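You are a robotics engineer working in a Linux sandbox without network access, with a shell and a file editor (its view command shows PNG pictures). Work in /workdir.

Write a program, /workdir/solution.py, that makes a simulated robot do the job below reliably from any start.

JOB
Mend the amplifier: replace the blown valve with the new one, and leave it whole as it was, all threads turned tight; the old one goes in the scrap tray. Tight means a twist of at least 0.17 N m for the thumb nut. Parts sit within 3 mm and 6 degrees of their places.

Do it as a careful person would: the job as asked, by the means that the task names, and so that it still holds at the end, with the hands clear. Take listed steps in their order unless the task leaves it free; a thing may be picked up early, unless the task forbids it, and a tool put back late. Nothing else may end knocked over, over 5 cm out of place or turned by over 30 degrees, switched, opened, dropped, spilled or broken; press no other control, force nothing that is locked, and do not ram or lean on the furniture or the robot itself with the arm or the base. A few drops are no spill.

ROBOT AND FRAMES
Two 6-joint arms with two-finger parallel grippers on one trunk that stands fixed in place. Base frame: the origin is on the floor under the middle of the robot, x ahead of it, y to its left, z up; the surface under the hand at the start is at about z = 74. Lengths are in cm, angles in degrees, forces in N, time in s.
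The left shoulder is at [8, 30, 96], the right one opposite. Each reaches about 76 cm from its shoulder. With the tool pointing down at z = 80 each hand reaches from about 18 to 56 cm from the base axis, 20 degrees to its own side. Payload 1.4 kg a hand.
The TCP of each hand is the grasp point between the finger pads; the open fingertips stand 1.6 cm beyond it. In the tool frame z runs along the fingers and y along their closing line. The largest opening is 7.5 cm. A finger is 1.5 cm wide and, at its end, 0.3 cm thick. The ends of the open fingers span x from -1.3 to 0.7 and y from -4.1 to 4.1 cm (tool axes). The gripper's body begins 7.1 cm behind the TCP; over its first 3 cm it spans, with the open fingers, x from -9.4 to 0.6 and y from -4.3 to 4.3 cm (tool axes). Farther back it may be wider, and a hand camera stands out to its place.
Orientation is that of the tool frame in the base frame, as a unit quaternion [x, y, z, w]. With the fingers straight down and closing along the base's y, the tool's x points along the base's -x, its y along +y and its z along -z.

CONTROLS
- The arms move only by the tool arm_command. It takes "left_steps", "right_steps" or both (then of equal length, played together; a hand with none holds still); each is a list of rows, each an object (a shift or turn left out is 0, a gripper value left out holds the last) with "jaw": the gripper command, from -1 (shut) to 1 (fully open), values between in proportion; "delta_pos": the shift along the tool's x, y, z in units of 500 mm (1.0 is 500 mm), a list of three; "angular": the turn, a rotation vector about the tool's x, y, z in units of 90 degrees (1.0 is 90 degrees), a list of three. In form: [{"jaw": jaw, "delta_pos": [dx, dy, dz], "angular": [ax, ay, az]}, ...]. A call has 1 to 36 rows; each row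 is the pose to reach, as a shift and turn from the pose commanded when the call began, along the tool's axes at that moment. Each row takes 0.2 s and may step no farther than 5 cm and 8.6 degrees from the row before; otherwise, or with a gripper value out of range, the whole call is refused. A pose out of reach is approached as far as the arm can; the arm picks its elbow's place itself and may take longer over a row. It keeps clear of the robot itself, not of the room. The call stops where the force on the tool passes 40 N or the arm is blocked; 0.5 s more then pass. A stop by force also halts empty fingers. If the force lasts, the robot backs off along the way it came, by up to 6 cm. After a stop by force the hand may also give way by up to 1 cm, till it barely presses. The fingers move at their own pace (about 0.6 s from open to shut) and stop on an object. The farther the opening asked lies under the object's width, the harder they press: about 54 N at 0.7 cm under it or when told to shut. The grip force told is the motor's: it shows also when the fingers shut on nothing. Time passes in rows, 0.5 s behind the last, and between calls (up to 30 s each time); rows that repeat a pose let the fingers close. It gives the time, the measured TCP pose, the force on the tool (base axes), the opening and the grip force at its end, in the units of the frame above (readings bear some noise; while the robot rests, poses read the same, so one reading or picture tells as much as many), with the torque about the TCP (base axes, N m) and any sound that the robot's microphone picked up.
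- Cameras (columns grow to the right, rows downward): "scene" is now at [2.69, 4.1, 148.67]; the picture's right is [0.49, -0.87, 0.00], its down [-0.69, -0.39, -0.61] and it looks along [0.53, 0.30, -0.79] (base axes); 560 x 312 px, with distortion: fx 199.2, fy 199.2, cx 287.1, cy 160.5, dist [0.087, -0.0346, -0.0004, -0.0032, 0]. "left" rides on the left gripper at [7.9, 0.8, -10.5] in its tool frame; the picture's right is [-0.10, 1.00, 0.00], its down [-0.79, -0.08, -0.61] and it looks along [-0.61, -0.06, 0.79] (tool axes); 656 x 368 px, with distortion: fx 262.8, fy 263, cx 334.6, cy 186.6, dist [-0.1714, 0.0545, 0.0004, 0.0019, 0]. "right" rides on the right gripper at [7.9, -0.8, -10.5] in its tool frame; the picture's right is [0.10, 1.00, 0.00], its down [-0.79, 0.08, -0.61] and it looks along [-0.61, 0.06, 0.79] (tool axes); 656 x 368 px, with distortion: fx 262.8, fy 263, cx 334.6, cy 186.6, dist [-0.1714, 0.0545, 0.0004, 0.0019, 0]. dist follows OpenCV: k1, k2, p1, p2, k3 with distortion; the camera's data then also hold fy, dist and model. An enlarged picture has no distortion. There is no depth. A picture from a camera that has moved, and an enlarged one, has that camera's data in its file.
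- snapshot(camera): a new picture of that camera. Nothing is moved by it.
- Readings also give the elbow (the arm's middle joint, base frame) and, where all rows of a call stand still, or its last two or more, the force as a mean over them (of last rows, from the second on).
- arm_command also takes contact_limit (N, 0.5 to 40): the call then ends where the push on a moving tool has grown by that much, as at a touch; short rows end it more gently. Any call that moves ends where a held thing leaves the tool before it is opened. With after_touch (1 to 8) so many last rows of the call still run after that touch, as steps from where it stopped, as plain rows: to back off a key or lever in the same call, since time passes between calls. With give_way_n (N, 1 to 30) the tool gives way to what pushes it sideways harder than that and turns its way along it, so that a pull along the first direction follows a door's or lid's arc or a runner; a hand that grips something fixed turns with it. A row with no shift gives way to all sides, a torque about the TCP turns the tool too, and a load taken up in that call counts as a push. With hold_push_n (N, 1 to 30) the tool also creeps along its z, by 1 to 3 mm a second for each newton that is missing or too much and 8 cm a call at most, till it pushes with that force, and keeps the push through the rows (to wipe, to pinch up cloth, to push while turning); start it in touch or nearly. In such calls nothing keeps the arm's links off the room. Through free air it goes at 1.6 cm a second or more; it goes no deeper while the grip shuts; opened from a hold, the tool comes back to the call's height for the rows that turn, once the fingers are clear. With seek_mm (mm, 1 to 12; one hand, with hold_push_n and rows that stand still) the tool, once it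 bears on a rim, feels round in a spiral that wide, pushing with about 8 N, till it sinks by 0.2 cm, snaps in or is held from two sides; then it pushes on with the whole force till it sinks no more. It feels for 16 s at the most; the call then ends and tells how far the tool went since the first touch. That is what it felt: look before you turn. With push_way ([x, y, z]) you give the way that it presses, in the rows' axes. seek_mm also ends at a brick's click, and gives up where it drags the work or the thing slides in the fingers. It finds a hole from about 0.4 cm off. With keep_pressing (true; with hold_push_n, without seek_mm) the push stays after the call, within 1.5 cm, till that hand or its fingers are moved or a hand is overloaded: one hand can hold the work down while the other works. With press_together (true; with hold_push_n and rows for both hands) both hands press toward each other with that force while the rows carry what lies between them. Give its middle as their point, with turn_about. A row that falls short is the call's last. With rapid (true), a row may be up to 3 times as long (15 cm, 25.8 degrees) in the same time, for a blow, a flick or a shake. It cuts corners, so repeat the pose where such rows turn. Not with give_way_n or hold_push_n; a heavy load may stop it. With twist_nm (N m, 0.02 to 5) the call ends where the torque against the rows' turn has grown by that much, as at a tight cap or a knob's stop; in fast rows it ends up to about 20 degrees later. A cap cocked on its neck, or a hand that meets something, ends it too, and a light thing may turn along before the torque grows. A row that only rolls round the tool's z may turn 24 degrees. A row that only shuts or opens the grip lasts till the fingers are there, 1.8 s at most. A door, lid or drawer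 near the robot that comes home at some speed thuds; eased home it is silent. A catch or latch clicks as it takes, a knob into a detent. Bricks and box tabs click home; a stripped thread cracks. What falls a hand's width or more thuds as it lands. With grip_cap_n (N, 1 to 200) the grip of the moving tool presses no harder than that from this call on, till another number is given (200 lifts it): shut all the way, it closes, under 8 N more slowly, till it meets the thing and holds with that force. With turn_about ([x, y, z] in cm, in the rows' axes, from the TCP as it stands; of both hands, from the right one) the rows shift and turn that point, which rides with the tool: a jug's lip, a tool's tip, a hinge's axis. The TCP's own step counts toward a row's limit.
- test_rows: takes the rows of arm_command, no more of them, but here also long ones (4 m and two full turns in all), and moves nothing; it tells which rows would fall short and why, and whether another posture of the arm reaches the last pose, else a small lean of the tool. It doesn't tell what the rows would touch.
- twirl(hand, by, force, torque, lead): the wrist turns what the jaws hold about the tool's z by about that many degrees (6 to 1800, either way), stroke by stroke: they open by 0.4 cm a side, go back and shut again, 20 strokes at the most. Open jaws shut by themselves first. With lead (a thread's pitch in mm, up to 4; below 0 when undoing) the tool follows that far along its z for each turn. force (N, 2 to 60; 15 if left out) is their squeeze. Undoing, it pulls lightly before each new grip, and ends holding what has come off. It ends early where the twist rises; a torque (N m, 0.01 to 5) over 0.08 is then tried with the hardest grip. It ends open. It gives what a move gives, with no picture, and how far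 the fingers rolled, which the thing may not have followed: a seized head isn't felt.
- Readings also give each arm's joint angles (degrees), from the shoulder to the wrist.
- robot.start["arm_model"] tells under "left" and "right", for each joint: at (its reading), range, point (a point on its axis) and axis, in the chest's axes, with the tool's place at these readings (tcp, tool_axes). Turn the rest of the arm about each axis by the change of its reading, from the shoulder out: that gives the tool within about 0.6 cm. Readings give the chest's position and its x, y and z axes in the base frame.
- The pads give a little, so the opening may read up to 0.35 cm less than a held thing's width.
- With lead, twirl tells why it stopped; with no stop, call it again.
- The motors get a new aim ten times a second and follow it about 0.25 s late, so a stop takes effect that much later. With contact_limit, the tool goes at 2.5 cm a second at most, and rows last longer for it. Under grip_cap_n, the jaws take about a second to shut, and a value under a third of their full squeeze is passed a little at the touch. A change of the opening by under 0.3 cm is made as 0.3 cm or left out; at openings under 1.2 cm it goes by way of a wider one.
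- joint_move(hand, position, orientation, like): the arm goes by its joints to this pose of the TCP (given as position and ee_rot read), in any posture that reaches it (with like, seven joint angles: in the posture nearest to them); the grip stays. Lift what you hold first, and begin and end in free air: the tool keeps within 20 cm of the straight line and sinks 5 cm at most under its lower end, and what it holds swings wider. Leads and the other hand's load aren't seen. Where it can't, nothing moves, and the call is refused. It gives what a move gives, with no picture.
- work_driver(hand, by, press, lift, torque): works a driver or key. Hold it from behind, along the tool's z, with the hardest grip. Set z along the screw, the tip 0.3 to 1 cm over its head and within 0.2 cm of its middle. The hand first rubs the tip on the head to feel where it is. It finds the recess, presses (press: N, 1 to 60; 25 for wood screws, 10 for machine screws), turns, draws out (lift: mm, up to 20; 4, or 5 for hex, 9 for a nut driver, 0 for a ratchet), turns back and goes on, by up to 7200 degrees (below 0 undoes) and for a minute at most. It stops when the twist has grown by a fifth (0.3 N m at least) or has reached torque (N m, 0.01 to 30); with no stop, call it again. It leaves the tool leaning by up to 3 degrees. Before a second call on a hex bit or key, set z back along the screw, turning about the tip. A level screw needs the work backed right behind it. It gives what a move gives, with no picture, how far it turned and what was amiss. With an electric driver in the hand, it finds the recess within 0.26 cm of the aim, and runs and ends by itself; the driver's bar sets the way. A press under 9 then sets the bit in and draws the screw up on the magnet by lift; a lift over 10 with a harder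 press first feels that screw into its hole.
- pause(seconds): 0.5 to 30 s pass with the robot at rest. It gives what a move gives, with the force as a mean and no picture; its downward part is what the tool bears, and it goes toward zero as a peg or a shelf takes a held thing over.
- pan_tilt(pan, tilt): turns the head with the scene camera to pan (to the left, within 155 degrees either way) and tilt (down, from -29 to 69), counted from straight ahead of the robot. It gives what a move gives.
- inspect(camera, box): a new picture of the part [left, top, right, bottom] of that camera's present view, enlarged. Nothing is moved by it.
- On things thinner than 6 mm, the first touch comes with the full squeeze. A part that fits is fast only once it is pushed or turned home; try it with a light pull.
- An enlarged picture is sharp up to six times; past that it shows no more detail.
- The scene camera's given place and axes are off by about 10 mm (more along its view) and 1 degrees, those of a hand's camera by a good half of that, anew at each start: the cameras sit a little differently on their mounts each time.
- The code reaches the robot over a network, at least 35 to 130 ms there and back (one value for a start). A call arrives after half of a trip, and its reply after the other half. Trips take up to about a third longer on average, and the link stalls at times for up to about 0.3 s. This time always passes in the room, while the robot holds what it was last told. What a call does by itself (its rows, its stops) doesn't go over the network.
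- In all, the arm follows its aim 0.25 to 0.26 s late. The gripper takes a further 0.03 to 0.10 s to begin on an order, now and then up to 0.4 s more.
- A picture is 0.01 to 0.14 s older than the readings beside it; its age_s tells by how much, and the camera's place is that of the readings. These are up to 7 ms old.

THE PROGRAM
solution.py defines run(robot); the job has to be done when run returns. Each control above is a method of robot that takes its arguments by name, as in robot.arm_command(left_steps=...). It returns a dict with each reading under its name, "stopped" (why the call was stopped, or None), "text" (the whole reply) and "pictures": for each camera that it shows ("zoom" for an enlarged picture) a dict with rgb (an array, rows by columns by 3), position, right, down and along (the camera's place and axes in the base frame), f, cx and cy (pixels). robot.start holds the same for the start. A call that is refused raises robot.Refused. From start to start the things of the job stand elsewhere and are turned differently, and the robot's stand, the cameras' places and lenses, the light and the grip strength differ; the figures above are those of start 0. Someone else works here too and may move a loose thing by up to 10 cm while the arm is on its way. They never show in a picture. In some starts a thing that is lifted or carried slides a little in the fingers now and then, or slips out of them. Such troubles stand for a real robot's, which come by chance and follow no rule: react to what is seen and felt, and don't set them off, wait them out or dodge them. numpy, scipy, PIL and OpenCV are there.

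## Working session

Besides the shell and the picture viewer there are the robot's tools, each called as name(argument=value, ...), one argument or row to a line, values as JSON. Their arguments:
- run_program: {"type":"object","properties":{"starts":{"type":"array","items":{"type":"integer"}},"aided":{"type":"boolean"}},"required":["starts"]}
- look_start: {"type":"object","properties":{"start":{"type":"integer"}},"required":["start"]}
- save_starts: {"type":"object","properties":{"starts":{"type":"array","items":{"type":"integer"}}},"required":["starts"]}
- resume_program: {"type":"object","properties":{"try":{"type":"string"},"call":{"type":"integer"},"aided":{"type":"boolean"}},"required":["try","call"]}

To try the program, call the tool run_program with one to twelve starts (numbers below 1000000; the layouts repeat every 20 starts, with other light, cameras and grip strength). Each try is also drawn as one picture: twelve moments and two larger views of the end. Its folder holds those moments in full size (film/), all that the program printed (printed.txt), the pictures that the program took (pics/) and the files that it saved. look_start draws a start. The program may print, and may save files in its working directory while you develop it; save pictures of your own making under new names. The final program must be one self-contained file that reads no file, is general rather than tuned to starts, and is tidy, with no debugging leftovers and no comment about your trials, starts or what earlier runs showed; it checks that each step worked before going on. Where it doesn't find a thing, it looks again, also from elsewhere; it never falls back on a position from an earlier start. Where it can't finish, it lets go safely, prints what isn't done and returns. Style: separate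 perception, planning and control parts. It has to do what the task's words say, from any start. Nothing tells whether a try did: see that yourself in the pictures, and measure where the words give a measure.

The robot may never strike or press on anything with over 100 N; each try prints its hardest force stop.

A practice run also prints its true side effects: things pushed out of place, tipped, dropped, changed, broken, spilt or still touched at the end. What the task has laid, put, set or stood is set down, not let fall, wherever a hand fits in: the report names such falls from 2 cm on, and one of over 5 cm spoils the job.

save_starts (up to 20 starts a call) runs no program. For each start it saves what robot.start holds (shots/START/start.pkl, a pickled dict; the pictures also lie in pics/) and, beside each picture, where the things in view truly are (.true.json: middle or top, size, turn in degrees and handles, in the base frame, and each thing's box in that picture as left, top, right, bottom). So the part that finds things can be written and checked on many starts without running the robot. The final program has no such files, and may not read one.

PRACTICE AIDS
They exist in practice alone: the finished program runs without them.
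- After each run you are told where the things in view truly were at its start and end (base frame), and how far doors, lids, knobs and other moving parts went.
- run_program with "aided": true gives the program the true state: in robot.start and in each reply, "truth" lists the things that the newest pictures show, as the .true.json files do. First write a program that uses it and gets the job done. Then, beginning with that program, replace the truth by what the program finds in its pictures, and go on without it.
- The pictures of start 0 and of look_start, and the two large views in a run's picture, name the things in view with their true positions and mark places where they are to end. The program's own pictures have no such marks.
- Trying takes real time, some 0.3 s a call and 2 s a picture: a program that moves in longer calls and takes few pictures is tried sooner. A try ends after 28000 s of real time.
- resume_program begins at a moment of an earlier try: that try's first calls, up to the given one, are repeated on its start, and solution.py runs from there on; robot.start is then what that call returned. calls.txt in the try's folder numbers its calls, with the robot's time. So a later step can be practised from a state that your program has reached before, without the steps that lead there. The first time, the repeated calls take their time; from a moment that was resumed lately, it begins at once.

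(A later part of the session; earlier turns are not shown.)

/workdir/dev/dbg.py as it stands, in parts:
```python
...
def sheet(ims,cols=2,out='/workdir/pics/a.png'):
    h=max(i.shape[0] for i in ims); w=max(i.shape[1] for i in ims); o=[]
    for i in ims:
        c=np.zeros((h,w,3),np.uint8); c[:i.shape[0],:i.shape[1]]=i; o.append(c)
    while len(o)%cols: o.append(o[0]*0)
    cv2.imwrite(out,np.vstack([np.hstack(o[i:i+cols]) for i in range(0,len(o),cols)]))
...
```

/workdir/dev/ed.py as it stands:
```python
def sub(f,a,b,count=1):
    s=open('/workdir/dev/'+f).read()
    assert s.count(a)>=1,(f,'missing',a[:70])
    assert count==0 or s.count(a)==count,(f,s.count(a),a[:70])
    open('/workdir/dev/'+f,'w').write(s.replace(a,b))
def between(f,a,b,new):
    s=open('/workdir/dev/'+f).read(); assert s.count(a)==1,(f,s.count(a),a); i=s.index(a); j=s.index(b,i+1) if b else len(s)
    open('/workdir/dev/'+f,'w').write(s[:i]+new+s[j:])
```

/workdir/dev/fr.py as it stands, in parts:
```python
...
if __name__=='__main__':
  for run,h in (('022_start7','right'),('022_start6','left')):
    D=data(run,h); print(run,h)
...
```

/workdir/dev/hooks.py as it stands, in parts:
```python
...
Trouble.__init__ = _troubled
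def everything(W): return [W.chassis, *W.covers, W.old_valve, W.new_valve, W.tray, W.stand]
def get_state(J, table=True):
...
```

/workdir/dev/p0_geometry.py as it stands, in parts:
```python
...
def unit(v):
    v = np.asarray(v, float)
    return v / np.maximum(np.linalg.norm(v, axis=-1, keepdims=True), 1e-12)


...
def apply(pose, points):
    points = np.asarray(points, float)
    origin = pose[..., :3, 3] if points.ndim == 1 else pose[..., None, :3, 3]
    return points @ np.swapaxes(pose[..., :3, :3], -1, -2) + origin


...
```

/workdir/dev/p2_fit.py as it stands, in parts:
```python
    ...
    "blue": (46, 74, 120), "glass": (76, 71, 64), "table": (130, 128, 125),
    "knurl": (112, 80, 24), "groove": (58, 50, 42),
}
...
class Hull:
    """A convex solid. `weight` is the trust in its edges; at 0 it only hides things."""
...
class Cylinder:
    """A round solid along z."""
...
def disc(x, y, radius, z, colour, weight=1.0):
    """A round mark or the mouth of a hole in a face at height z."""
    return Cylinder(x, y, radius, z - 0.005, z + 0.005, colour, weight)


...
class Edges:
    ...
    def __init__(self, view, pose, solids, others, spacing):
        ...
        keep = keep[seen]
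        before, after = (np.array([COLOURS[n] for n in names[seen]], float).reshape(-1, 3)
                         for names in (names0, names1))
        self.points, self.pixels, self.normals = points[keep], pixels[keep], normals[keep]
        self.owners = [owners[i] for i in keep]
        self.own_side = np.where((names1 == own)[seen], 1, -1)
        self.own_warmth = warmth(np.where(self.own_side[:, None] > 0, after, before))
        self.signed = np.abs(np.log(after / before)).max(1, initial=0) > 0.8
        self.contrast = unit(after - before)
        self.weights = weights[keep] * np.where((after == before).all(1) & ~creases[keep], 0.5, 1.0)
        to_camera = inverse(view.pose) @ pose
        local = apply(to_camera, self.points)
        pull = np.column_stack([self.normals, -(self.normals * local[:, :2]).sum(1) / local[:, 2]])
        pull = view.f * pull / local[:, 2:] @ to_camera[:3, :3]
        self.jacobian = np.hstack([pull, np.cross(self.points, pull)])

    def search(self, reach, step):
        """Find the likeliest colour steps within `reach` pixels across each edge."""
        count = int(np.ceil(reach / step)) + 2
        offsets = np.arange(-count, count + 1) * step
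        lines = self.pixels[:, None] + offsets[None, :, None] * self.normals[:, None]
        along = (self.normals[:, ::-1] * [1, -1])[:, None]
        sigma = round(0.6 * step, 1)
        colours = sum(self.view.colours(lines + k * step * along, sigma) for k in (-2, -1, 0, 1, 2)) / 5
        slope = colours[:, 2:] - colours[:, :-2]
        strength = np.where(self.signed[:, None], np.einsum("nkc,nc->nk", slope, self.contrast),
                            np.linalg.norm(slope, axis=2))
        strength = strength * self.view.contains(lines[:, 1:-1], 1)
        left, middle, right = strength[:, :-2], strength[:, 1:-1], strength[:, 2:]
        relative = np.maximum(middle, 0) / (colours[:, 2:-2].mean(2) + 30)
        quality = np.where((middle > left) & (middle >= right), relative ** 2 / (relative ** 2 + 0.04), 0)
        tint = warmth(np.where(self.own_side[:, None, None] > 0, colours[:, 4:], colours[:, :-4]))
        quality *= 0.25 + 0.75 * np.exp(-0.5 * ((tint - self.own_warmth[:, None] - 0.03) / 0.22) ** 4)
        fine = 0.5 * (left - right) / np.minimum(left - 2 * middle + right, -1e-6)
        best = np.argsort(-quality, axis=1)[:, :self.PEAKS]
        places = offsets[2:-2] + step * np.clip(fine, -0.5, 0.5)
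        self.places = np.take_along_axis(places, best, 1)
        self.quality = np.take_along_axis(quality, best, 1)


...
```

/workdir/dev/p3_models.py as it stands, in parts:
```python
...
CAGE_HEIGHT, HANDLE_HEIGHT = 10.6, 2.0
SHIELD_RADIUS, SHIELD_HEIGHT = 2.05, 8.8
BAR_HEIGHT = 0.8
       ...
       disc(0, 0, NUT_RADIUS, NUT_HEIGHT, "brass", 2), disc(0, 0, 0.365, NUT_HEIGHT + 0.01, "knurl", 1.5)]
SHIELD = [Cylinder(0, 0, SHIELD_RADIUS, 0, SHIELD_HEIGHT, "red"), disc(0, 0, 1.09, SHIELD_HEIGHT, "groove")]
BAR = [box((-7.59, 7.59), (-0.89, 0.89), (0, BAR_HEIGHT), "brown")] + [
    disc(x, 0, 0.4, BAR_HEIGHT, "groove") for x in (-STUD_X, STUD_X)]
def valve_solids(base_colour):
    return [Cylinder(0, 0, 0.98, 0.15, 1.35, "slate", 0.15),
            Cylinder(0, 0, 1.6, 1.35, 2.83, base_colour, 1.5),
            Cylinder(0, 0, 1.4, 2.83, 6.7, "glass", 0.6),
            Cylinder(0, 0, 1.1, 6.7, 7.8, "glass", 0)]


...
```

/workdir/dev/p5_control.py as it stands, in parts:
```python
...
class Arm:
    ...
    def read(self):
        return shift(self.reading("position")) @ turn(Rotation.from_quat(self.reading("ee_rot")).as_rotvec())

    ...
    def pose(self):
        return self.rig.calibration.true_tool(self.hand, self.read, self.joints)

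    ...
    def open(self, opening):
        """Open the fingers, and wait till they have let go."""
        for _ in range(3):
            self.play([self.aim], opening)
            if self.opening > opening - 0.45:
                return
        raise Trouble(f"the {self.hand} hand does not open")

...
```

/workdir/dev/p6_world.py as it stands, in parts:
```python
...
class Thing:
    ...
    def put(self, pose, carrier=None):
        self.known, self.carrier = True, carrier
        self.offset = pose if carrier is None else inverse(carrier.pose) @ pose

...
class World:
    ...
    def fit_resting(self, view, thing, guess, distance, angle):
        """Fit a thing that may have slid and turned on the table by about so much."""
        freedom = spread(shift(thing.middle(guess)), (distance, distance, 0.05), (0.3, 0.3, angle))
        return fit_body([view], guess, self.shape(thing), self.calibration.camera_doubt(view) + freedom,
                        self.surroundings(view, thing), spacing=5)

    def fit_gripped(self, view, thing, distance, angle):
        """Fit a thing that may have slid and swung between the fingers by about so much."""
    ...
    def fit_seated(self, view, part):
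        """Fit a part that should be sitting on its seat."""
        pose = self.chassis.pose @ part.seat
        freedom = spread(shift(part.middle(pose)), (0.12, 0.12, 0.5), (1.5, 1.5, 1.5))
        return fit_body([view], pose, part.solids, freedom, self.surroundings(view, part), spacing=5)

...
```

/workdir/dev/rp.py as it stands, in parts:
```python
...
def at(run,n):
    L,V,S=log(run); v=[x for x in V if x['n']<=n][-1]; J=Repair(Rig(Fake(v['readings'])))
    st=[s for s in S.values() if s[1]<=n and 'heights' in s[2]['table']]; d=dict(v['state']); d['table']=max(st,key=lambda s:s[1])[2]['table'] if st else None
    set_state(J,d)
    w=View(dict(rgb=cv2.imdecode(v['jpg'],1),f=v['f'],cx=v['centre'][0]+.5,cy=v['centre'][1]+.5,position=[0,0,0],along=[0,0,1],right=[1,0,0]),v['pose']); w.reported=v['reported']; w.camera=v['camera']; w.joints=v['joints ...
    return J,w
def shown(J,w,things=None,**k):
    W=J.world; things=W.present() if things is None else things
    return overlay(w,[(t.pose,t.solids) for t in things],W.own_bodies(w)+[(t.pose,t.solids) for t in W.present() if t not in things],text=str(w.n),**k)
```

View /workdir/pics/a.png

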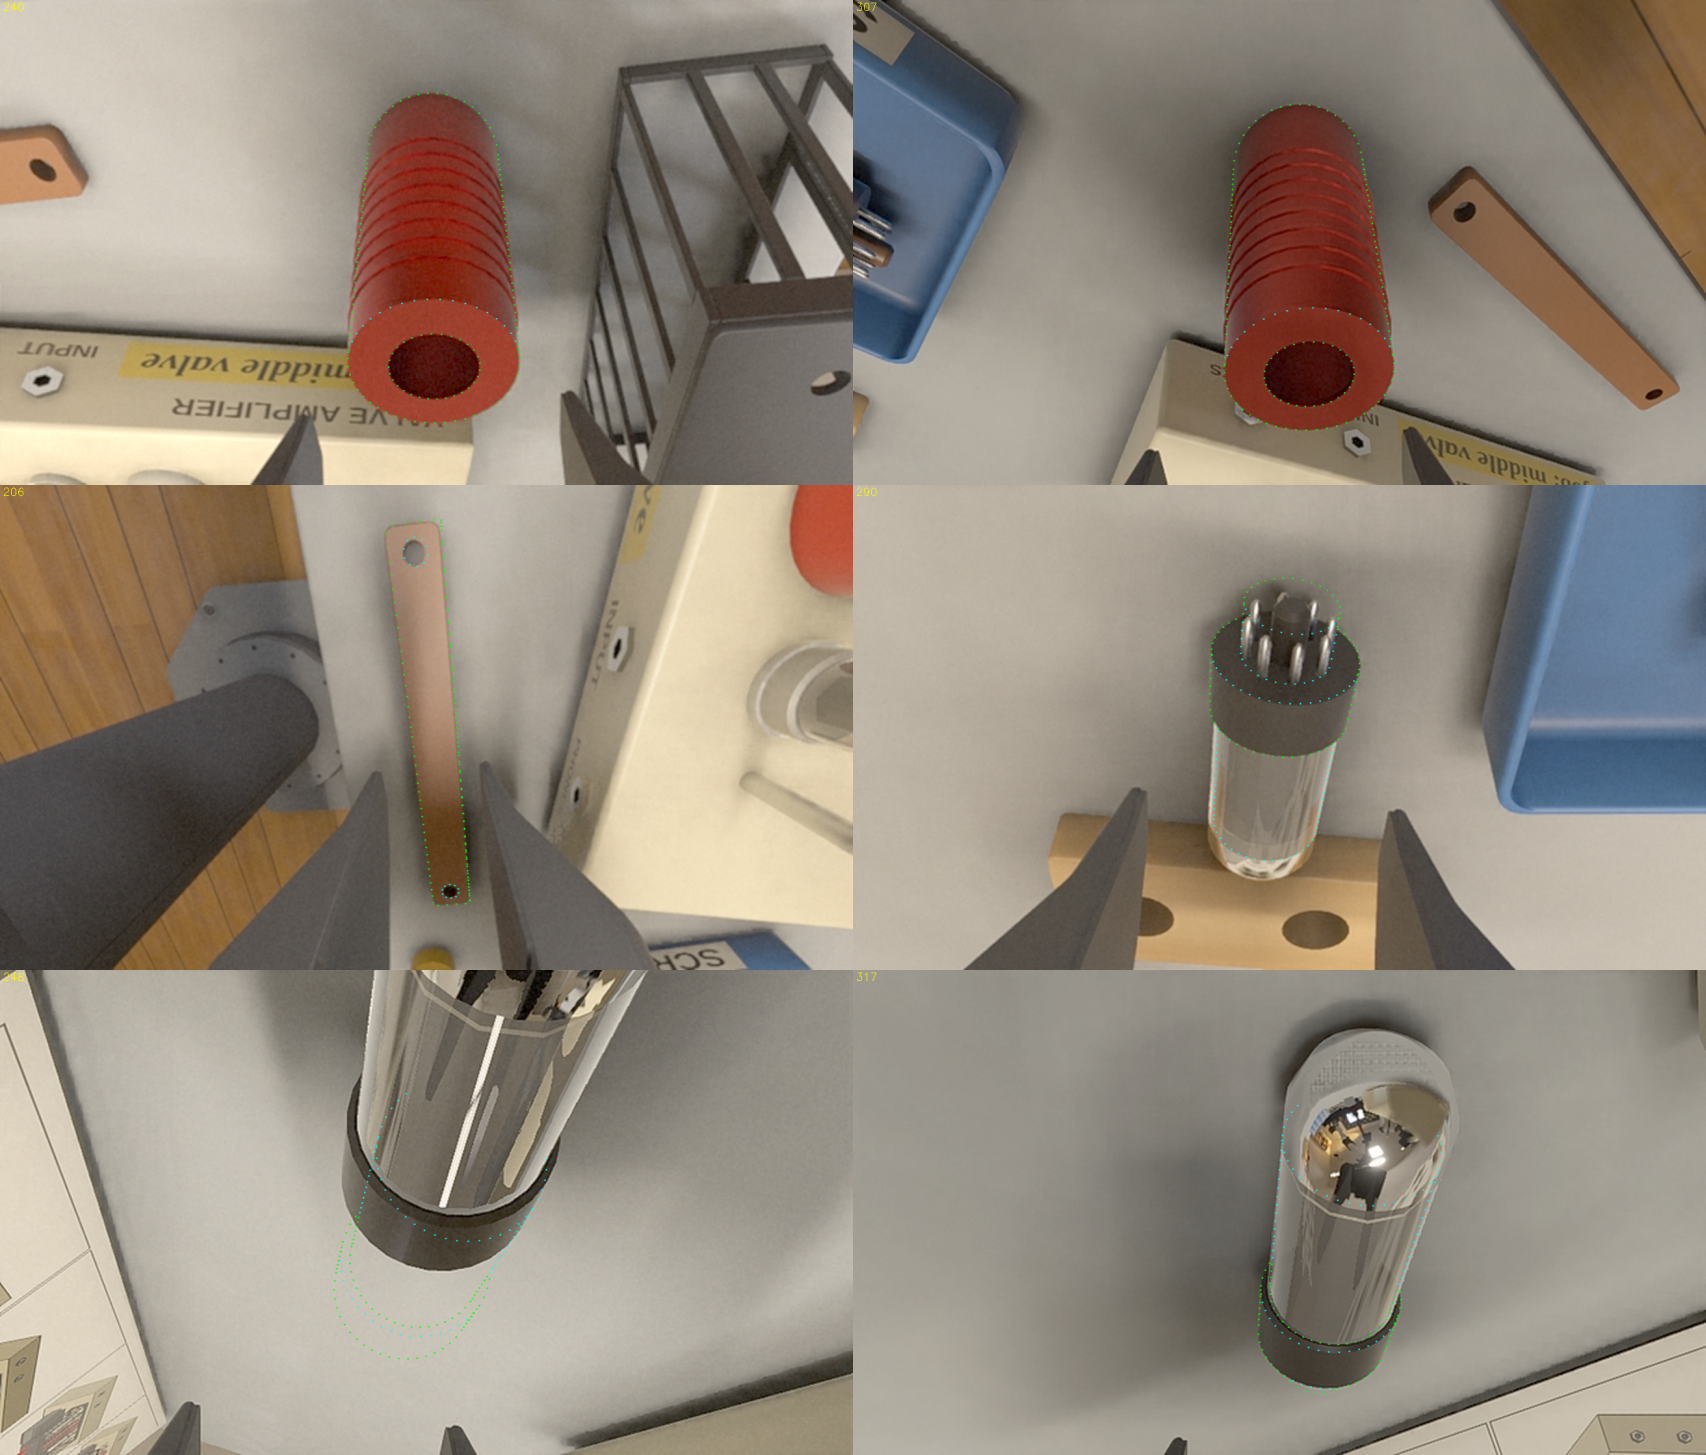

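```bash
cd /workdir/dev && cat > t.py <<'EOF'
exec(open('ed.py').read())
sub('p2_fit.py','''"knurl": (112, 80, 24), "groove": (58, 50, 42),''','''"knurl": (112, 80, 24), "groove": (58, 50, 42), "maroon": (42, 9, 7),''')
sub('p3_models.py','''SHIELD = [Cylinder(0, 0, SHIELD_RADIUS, 0, SHIELD_HEIGHT, "red"), disc(0, 0, 1.09, SHIELD_HEIGHT, "groove")]''',
'''SHIELD = [Cylinder(0, 0, 1.98, 0, SHIELD_HEIGHT, "red"), disc(0, 0, 1.08, SHIELD_HEIGHT, "maroon")]''')
sub('p3_models.py','SHIELD_RADIUS, SHIELD_HEIGHT = 2.05, 8.8','SHIELD_HEIGHT = 8.8')
sub('p2_fit.py','''        strength = np.where(self.signed[:, None], np.einsum("nkc,nc->nk", slope, self.contrast),
                            np.linalg.norm(slope, axis=2))
''','''        expected = np.maximum(np.einsum("nkc,nc->nk", slope, self.contrast), 1.3 * np.einsum("nkc,nc->nk", slope, self.hue))
        strength = np.where(self.signed[:, None], expected, np.linalg.norm(slope, axis=2))
''')
sub('p2_fit.py','''        self.contrast = unit(after - before)
''','''        self.contrast = unit(after - before)
        hue = after / after.mean(1, keepdims=True) - before / before.mean(1, keepdims=True)
        self.hue = unit(hue) * (np.linalg.norm(hue, axis=1, keepdims=True) > 0.4)
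''')
exec(open('rp.py').read())
def ev(cases,name,solids):
    out=[]
    for J,w,kind in cases:
        W=J.world; t=getattr(W,name); t.solids=solids
        f=W.fit_resting(w,t,t.pose,0.6,4) if kind=='r' else W.fit_gripped(w,t,0.25,2.5) if kind=='g' else W.fit_seated(w,t)
        tr=[x for x in w.truth if x['name']==t.name and 'centre' in x]
        mid={'new_valve':3.9,'shield':4.4,'bar':.4}[name]
        out.append((f.support,f.score,apply(f.pose,(0,0,mid))[2]-tr[0]['centre'][2] if tr else 0))
    return np.array(out)
C=[(*at('022_start%d'%s,n),k) for s,n,k in ((6,240,'r'),(6,233,'g'),(3,220,'r'),(7,266,'r'),(14,211,'g'),(6,378,'s'))]
for r in (1.94,1.98,2.02,2.05):
  for h in (1.05,1.09):
    o=ev(C,'shield',[Cylinder(0,0,r,0,8.8,'red'),disc(0,0,h,8.8,'maroon')]); print(r,h,o[:,0],'%.1f'%o[:,1].sum(),o[:,2])
print(ev([(*at('022_start%d'%s,n),k) for s,n,k in ((6,206,'r'),(6,380,'r'),(3,193,'g'),(7,242,'r'))],'bar',BAR).T)
C=[(*at('022_start%d'%s,n),k) for s,n,k in ((6,290,'r'),(6,297,'g'),(6,312,'g'),(6,333,'s'),(3,247,'r'),(3,249,'r'),(3,266,'g'),(3,281,'g'),(7,304,'r'),(7,317,'r'),(7,319,'r'))]
for rb,rg,z1 in ((1.6,1.4,2.83),(1.58,1.42,2.83),(1.58,1.45,2.83),(1.58,1.48,2.83),(1.58,1.45,2.75),(1.58,1.45,2.9)):
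    S=[Cylinder(0, 0, 0.98, 0.15, 1.35, "slate", 0.15),Cylinder(0, 0, rb, 1.35, z1, 'black', 1.5),Cylinder(0, 0, rg, z1, 6.7, "glass", 0.6),Cylinder(0, 0, 1.1, 6.7, 7.8, "glass", 0)]
    o=ev(C,'new_valve',S); print(rb,rg,z1,o[:,0],'%.1f'%o[:,1].sum(),'\n    ',o[:,2])
EOF
OMP_NUM_THREADS=1 python3 t.py
```

```text
1.94 1.05 [0.73 0.77 0.77 0.75 0.78 0.77] 60.7 [0.31 0.12 0.48 0.22 0.22 0.26]
1.94 1.09 [0.68 0.75 0.76 0.7  0.79 0.74] 45.9 [0.22 0.08 0.38 0.16 0.18 0.15]
1.98 1.05 [0.77 0.79 0.78 0.72 0.77 0.76] 72.9 [0.18 0.04 0.35 0.14 0.15 0.12]
1.98 1.09 [0.72 0.79 0.75 0.73 0.81 0.77] 68.7 [0.12 0.01 0.3  0.1  0.13 0.05]
2.02 1.05 [0.79 0.87 0.78 0.73 0.78 0.79] 76.8 [ 0.06 -0.02  0.23  0.06  0.09 -0.01]
2.02 1.09 [0.79 0.85 0.79 0.73 0.79 0.77] 81.8 [ 0.01 -0.05  0.18  0.03  0.07 -0.07]
2.05 1.05 [0.79 0.88 0.82 0.74 0.76 0.8 ] 73.9 [-0.04 -0.06  0.14 -0.    0.06 -0.05]
2.05 1.09 [0.8  0.88 0.8  0.72 0.78 0.79] 85.0 [-0.09 -0.09  0.09 -0.03  0.04 -0.16]
[[ 0.99  0.96  0.9   0.94]
 [15.15 14.83 16.46 21.85]
 [-0.03 -0.03 -0.02 -0.13]]
1.6 1.4 2.83 [0.95 0.82 0.81 0.82 0.92 0.81 0.84 0.82 0.83 0.91 0.93] 148.5 
     [-0.54 -0.36 -0.45 -0.37 -0.64 -0.65 -0.47 -0.41 -0.49 -0.32 -0.36]
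1.58 1.42 2.83 [0.95 0.86 0.84 0.91 0.93 0.84 0.84 0.87 0.81 0.91 0.89] 160.4 
     [-0.46 -0.33 -0.3  -0.15 -0.52 -0.56 -0.42 -0.27 -0.41 -0.24 -0.22]
1.58 1.45 2.83 [0.96 0.88 0.83 0.9  0.93 0.86 0.83 0.87 0.82 0.9  0.91] 163.8 
     [-0.44 -0.31 -0.3  -0.25 -0.55 -0.59 -0.43 -0.29 -0.44 -0.3  -0.34]
1.58 1.48 2.83 [0.96 0.89 0.83 0.89 0.92 0.85 0.85 0.89 0.79 0.89 0.88] 142.1 
     [-0.5  -0.36 -0.28 -0.37 -0.58 -0.62 -0.42 -0.31 -0.62 -0.39 -0.44]
1.58 1.45 2.75 [0.94 0.86 0.82 0.89 0.91 0.81 0.85 0.87 0.8  0.85 0.87] 154.6 
     [-0.31 -0.25 -0.26 -0.21 -0.5  -0.54 -0.39 -0.24 -0.46 -0.31 -0.35]
1.58 1.45 2.9 [0.87 0.78 0.85 0.91 0.86 0.78 0.82 0.88 0.79 0.87 0.93] 152.4 
     [-0.5  -0.36 -0.3  -0.32 -0.59 -0.67 -0.46 -0.32 -0.48 -0.31 -0.34]
```

```bash
cd /workdir/dev && cat > t.py <<'EOF'
exec(open('ed.py').read())
sub('p3_models.py','Cylinder(0, 0, 1.98, 0, SHIELD_HEIGHT, "red"), disc(0, 0, 1.08,','Cylinder(0, 0, 2.04, 0, SHIELD_HEIGHT, "red"), disc(0, 0, 1.09,')
sub('p3_models.py','Cylinder(0, 0, 1.6, 1.35, 2.83','Cylinder(0, 0, 1.57, 1.35, 2.82')
sub('p3_models.py','Cylinder(0, 0, 1.4, 2.83, 6.7','Cylinder(0, 0, 1.43, 2.82, 6.7')
exec(open('rp.py').read())
import re
for run in ('022_start6','022_start3','022_start7','022_start14'):
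    tr=open(glob.glob('/workdir/runs/%s*/trace.txt'%run)[0]).read()
    print(run,[ (m[0][4:7],int(m[1]),m[2][:9],m[3]) for m in re.findall(r'(fit_resting|fit_gripped|fit_seated)\(view(\d+), (thumb nut|guard cage|valve stand).*-> fit ([\d.]+)',tr)])
ims=[]
for run,n in (('022_start7',33),('022_start7',294),('022_start6',276),('022_start6',280)):
    J,w=at(run,n); W=J.world; t=W.tray
    if not t.known: t.put(at(run,n+8)[0].world.tray.pose)
    f=W.fit_resting(w,t,t.pose,0.6,4); t.put(f.pose); print(f.support,f.amount)
    ims.append(cv2.resize(shown(J,w,[t],spacing=5),None,fx=.65,fy=.65,interpolation=cv2.INTER_AREA))
sheet(ims,2)
EOF
OMP_NUM_THREADS=1 python3 t.py
```

```text
022_start6 [('res', 35, 'valve sta', '0.98'), ('gri', 44, 'thumb nut', '0.81'), ('gri', 91, 'thumb nut', '0.77'), ('res', 98, 'thumb nut', '0.69'), ('res', 98, 'thumb nut', '0.70'), ('gri', 109, 'thumb nut', '0.75'), ('gri', 154, 'thumb nut', '0.69'), ('gri', 154, 'thumb nut', '0.71'), ('res', 161, 'thumb nut', '0.81'), ('gri', 172, 'guard cag', '0.79'), ('gri', 176, 'guard cag', '0.71'), ('gri', 176, 'guard cag', '0.71'), ('res', 183, 'guard cag', '0.70'), ('res', 183, 'guard cag', '0.70')]
022_start3 [('res', 35, 'valve sta', '0.95'), ('gri', 44, 'thumb nut', '0.81'), ('gri', 90, 'thumb nut', '0.83'), ('res', 97, 'thumb nut', '0.80'), ('gri', 109, 'thumb nut', '0.70'), ('gri', 151, 'thumb nut', '0.76'), ('res', 158, 'thumb nut', '0.78'), ('gri', 167, 'guard cag', '0.78'), ('gri', 171, 'guard cag', '0.80'), ('res', 178, 'guard cag', '0.84')]
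022_start7 [('res', 35, 'valve sta', '0.99'), ('gri', 43, 'thumb nut', '0.70'), ('gri', 93, 'thumb nut', '0.73'), ('gri', 93, 'thumb nut', '0.74'), ('res', 100, 'thumb nut', '0.70'), ('res', 100, 'thumb nut', '0.68'), ('gri', 109, 'thumb nut', '0.75'), ('gri', 184, 'thumb nut', '0.83'), ('res', 191, 'thumb nut', '0.84'), ('gri', 202, 'guard cag', '0.75'), ('gri', 212, 'guard cag', '0.81'), ('res', 219, 'guard cag', '0.83')]
022_start14 [('res', 35, 'valve sta', '0.98'), ('gri', 44, 'thumb nut', '0.74'), ('gri', 84, 'thumb nut', '0.71'), ('gri', 84, 'thumb nut', '0.73'), ('res', 91, 'thumb nut', '0.85'), ('gri', 103, 'thumb nut', '0.70'), ('gri', 148, 'thumb nut', '0.81'), ('res', 155, 'thumb nut', '0.81'), ('gri', 166, 'guard cag', '0.82'), ('gri', 170, 'guard cag', '0.77'), ('res', 177, 'guard cag', '0.76'), ('res', 177, 'guard cag', '0.75')]
0.6037902159541647 137.0
0.6308449548810501 76.9
0.7154471544715447 140.8
0.7126213592233009 146.8
```

View /workdir/pics/a.png

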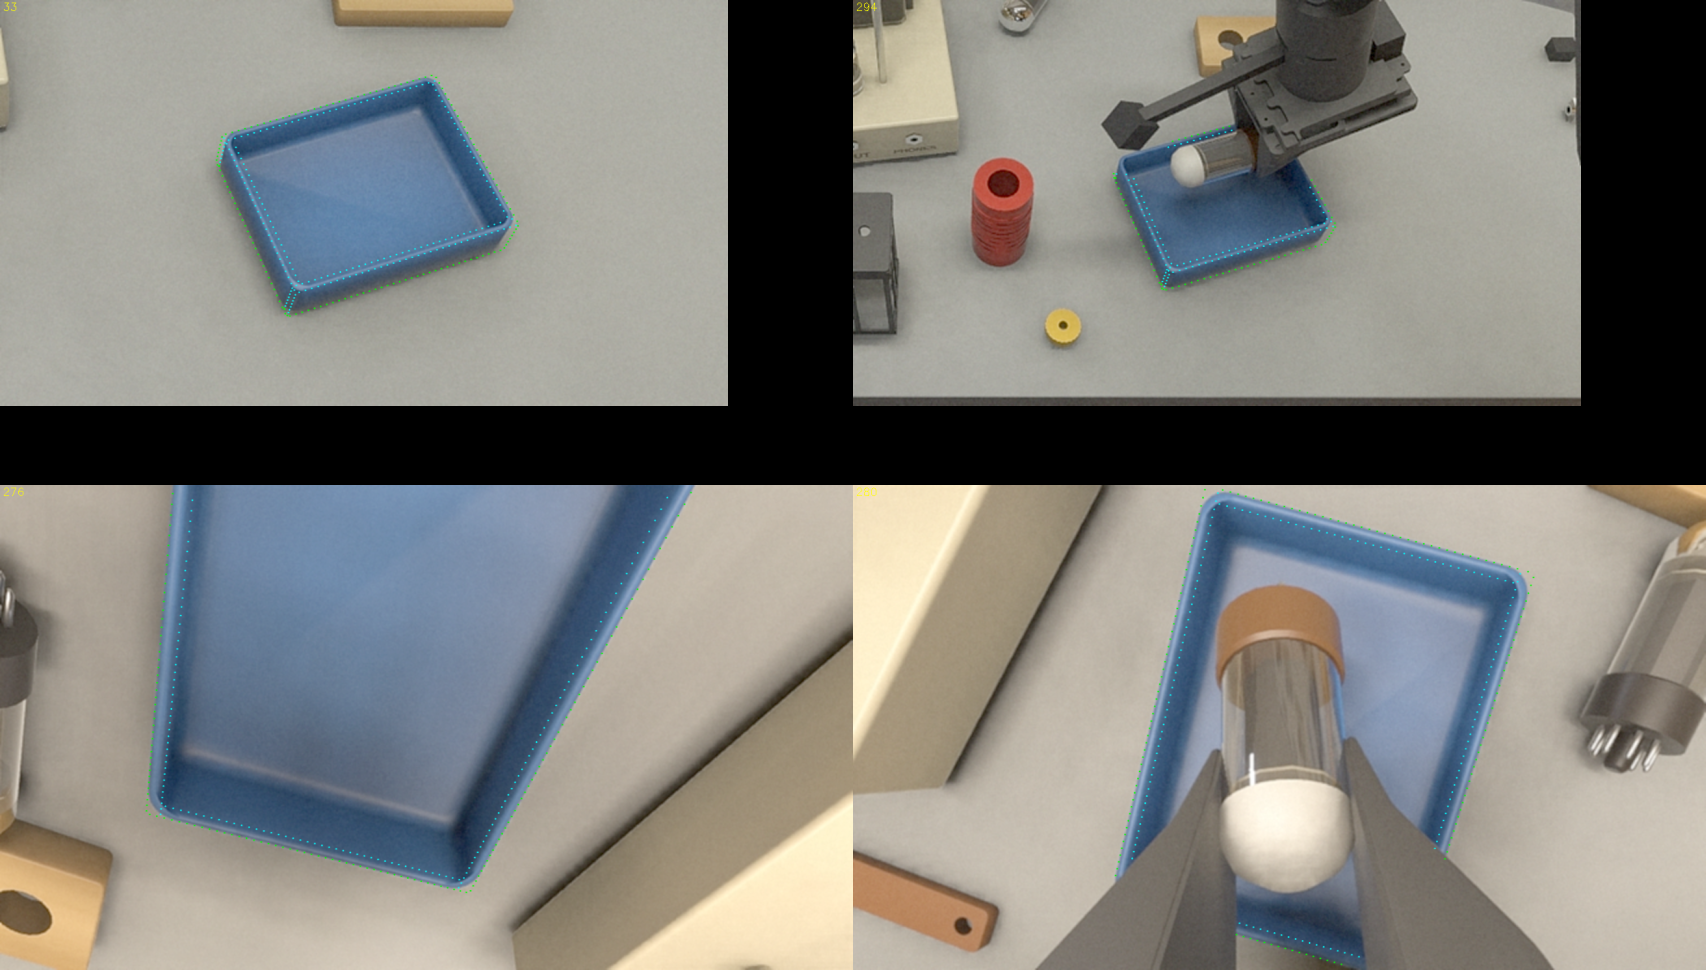

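```bash
cd /workdir/dev && cat > t.py <<'EOF'
exec(open('rp.py').read())
C=[]
for run,n in (('022_start7',33),('022_start7',294),('022_start6',276),('022_start6',280),('022_start6',33),('022_start3',33),('022_start14',33),('022_start3',237),('022_start14',238)):
    J,w=at(run,n); W=J.world; t=W.tray
    if not t.known: t.put(at(run,n+8)[0].world.tray.pose)
    C.append((J,w,t.pose))
def tray(top,zt,bot,zb,ch): return [Hull([(sx*(6.5-i-a),sy*(5-i-b),z) for i,z in ((top,zt),(bot,zb)) for a,b in ((0,ch),(ch,0)) for sx in (-1,1) for sy in (-1,1)],'blue',creases=False)]
for p in ((0,2.85,.25,.1,.5),(0,2.9,.4,.1,.5),(.05,2.9,.15,.1,.5),(0,2.9,.25,.1,.65),(0,3,.25,0,.5)):
    o=[]
    for J,w,P in C:
        t=J.world.tray; t.solids=tray(*p); f=J.world.fit_resting(w,t,P,0.6,4); o.append((f.support,f.score,f.pose[2,3]-74))
    o=np.array(o); print(p,o[:,0],'%.1f'%o[:,1].sum(),o[:,2])
EOF
OMP_NUM_THREADS=1 python3 t.py
```

```text
(0, 2.85, 0.25, 0.1, 0.5) [0.81 1.   1.   0.97 0.84 0.7  0.77 0.83 0.83] 113.3 [-0.22 -0.06 -0.2  -0.18  0.04 -0.29 -0.15 -0.51 -0.53]
(0, 2.9, 0.4, 0.1, 0.5) [0.81 0.9  1.   0.97 0.82 0.65 0.76 1.   0.83] 110.4 [-0.05 -0.13 -0.25 -0.23  0.12 -0.2  -0.13 -0.57 -0.57]
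(0.05, 2.9, 0.15, 0.1, 0.5) [0.81 0.99 1.   0.97 0.85 0.75 0.74 0.84 0.83] 110.2 [-0.4  -0.08 -0.06 -0.07  0.12  0.14 -0.37 -0.38 -0.39]
(0, 2.9, 0.25, 0.1, 0.65) [0.82 0.95 0.99 0.97 0.77 0.68 0.74 0.97 0.86] 114.8 [-0.28 -0.08 -0.24 -0.23  0.16 -0.35 -0.19 -0.57 -0.58]
(0, 3, 0.25, 0, 0.5) [0.8  1.   1.   0.97 0.96 0.96 0.96 1.   0.99] 125.1 [ 0.01 -0.14 -0.34 -0.33  0.07  0.22  0.09 -0.67 -0.7 ]
```

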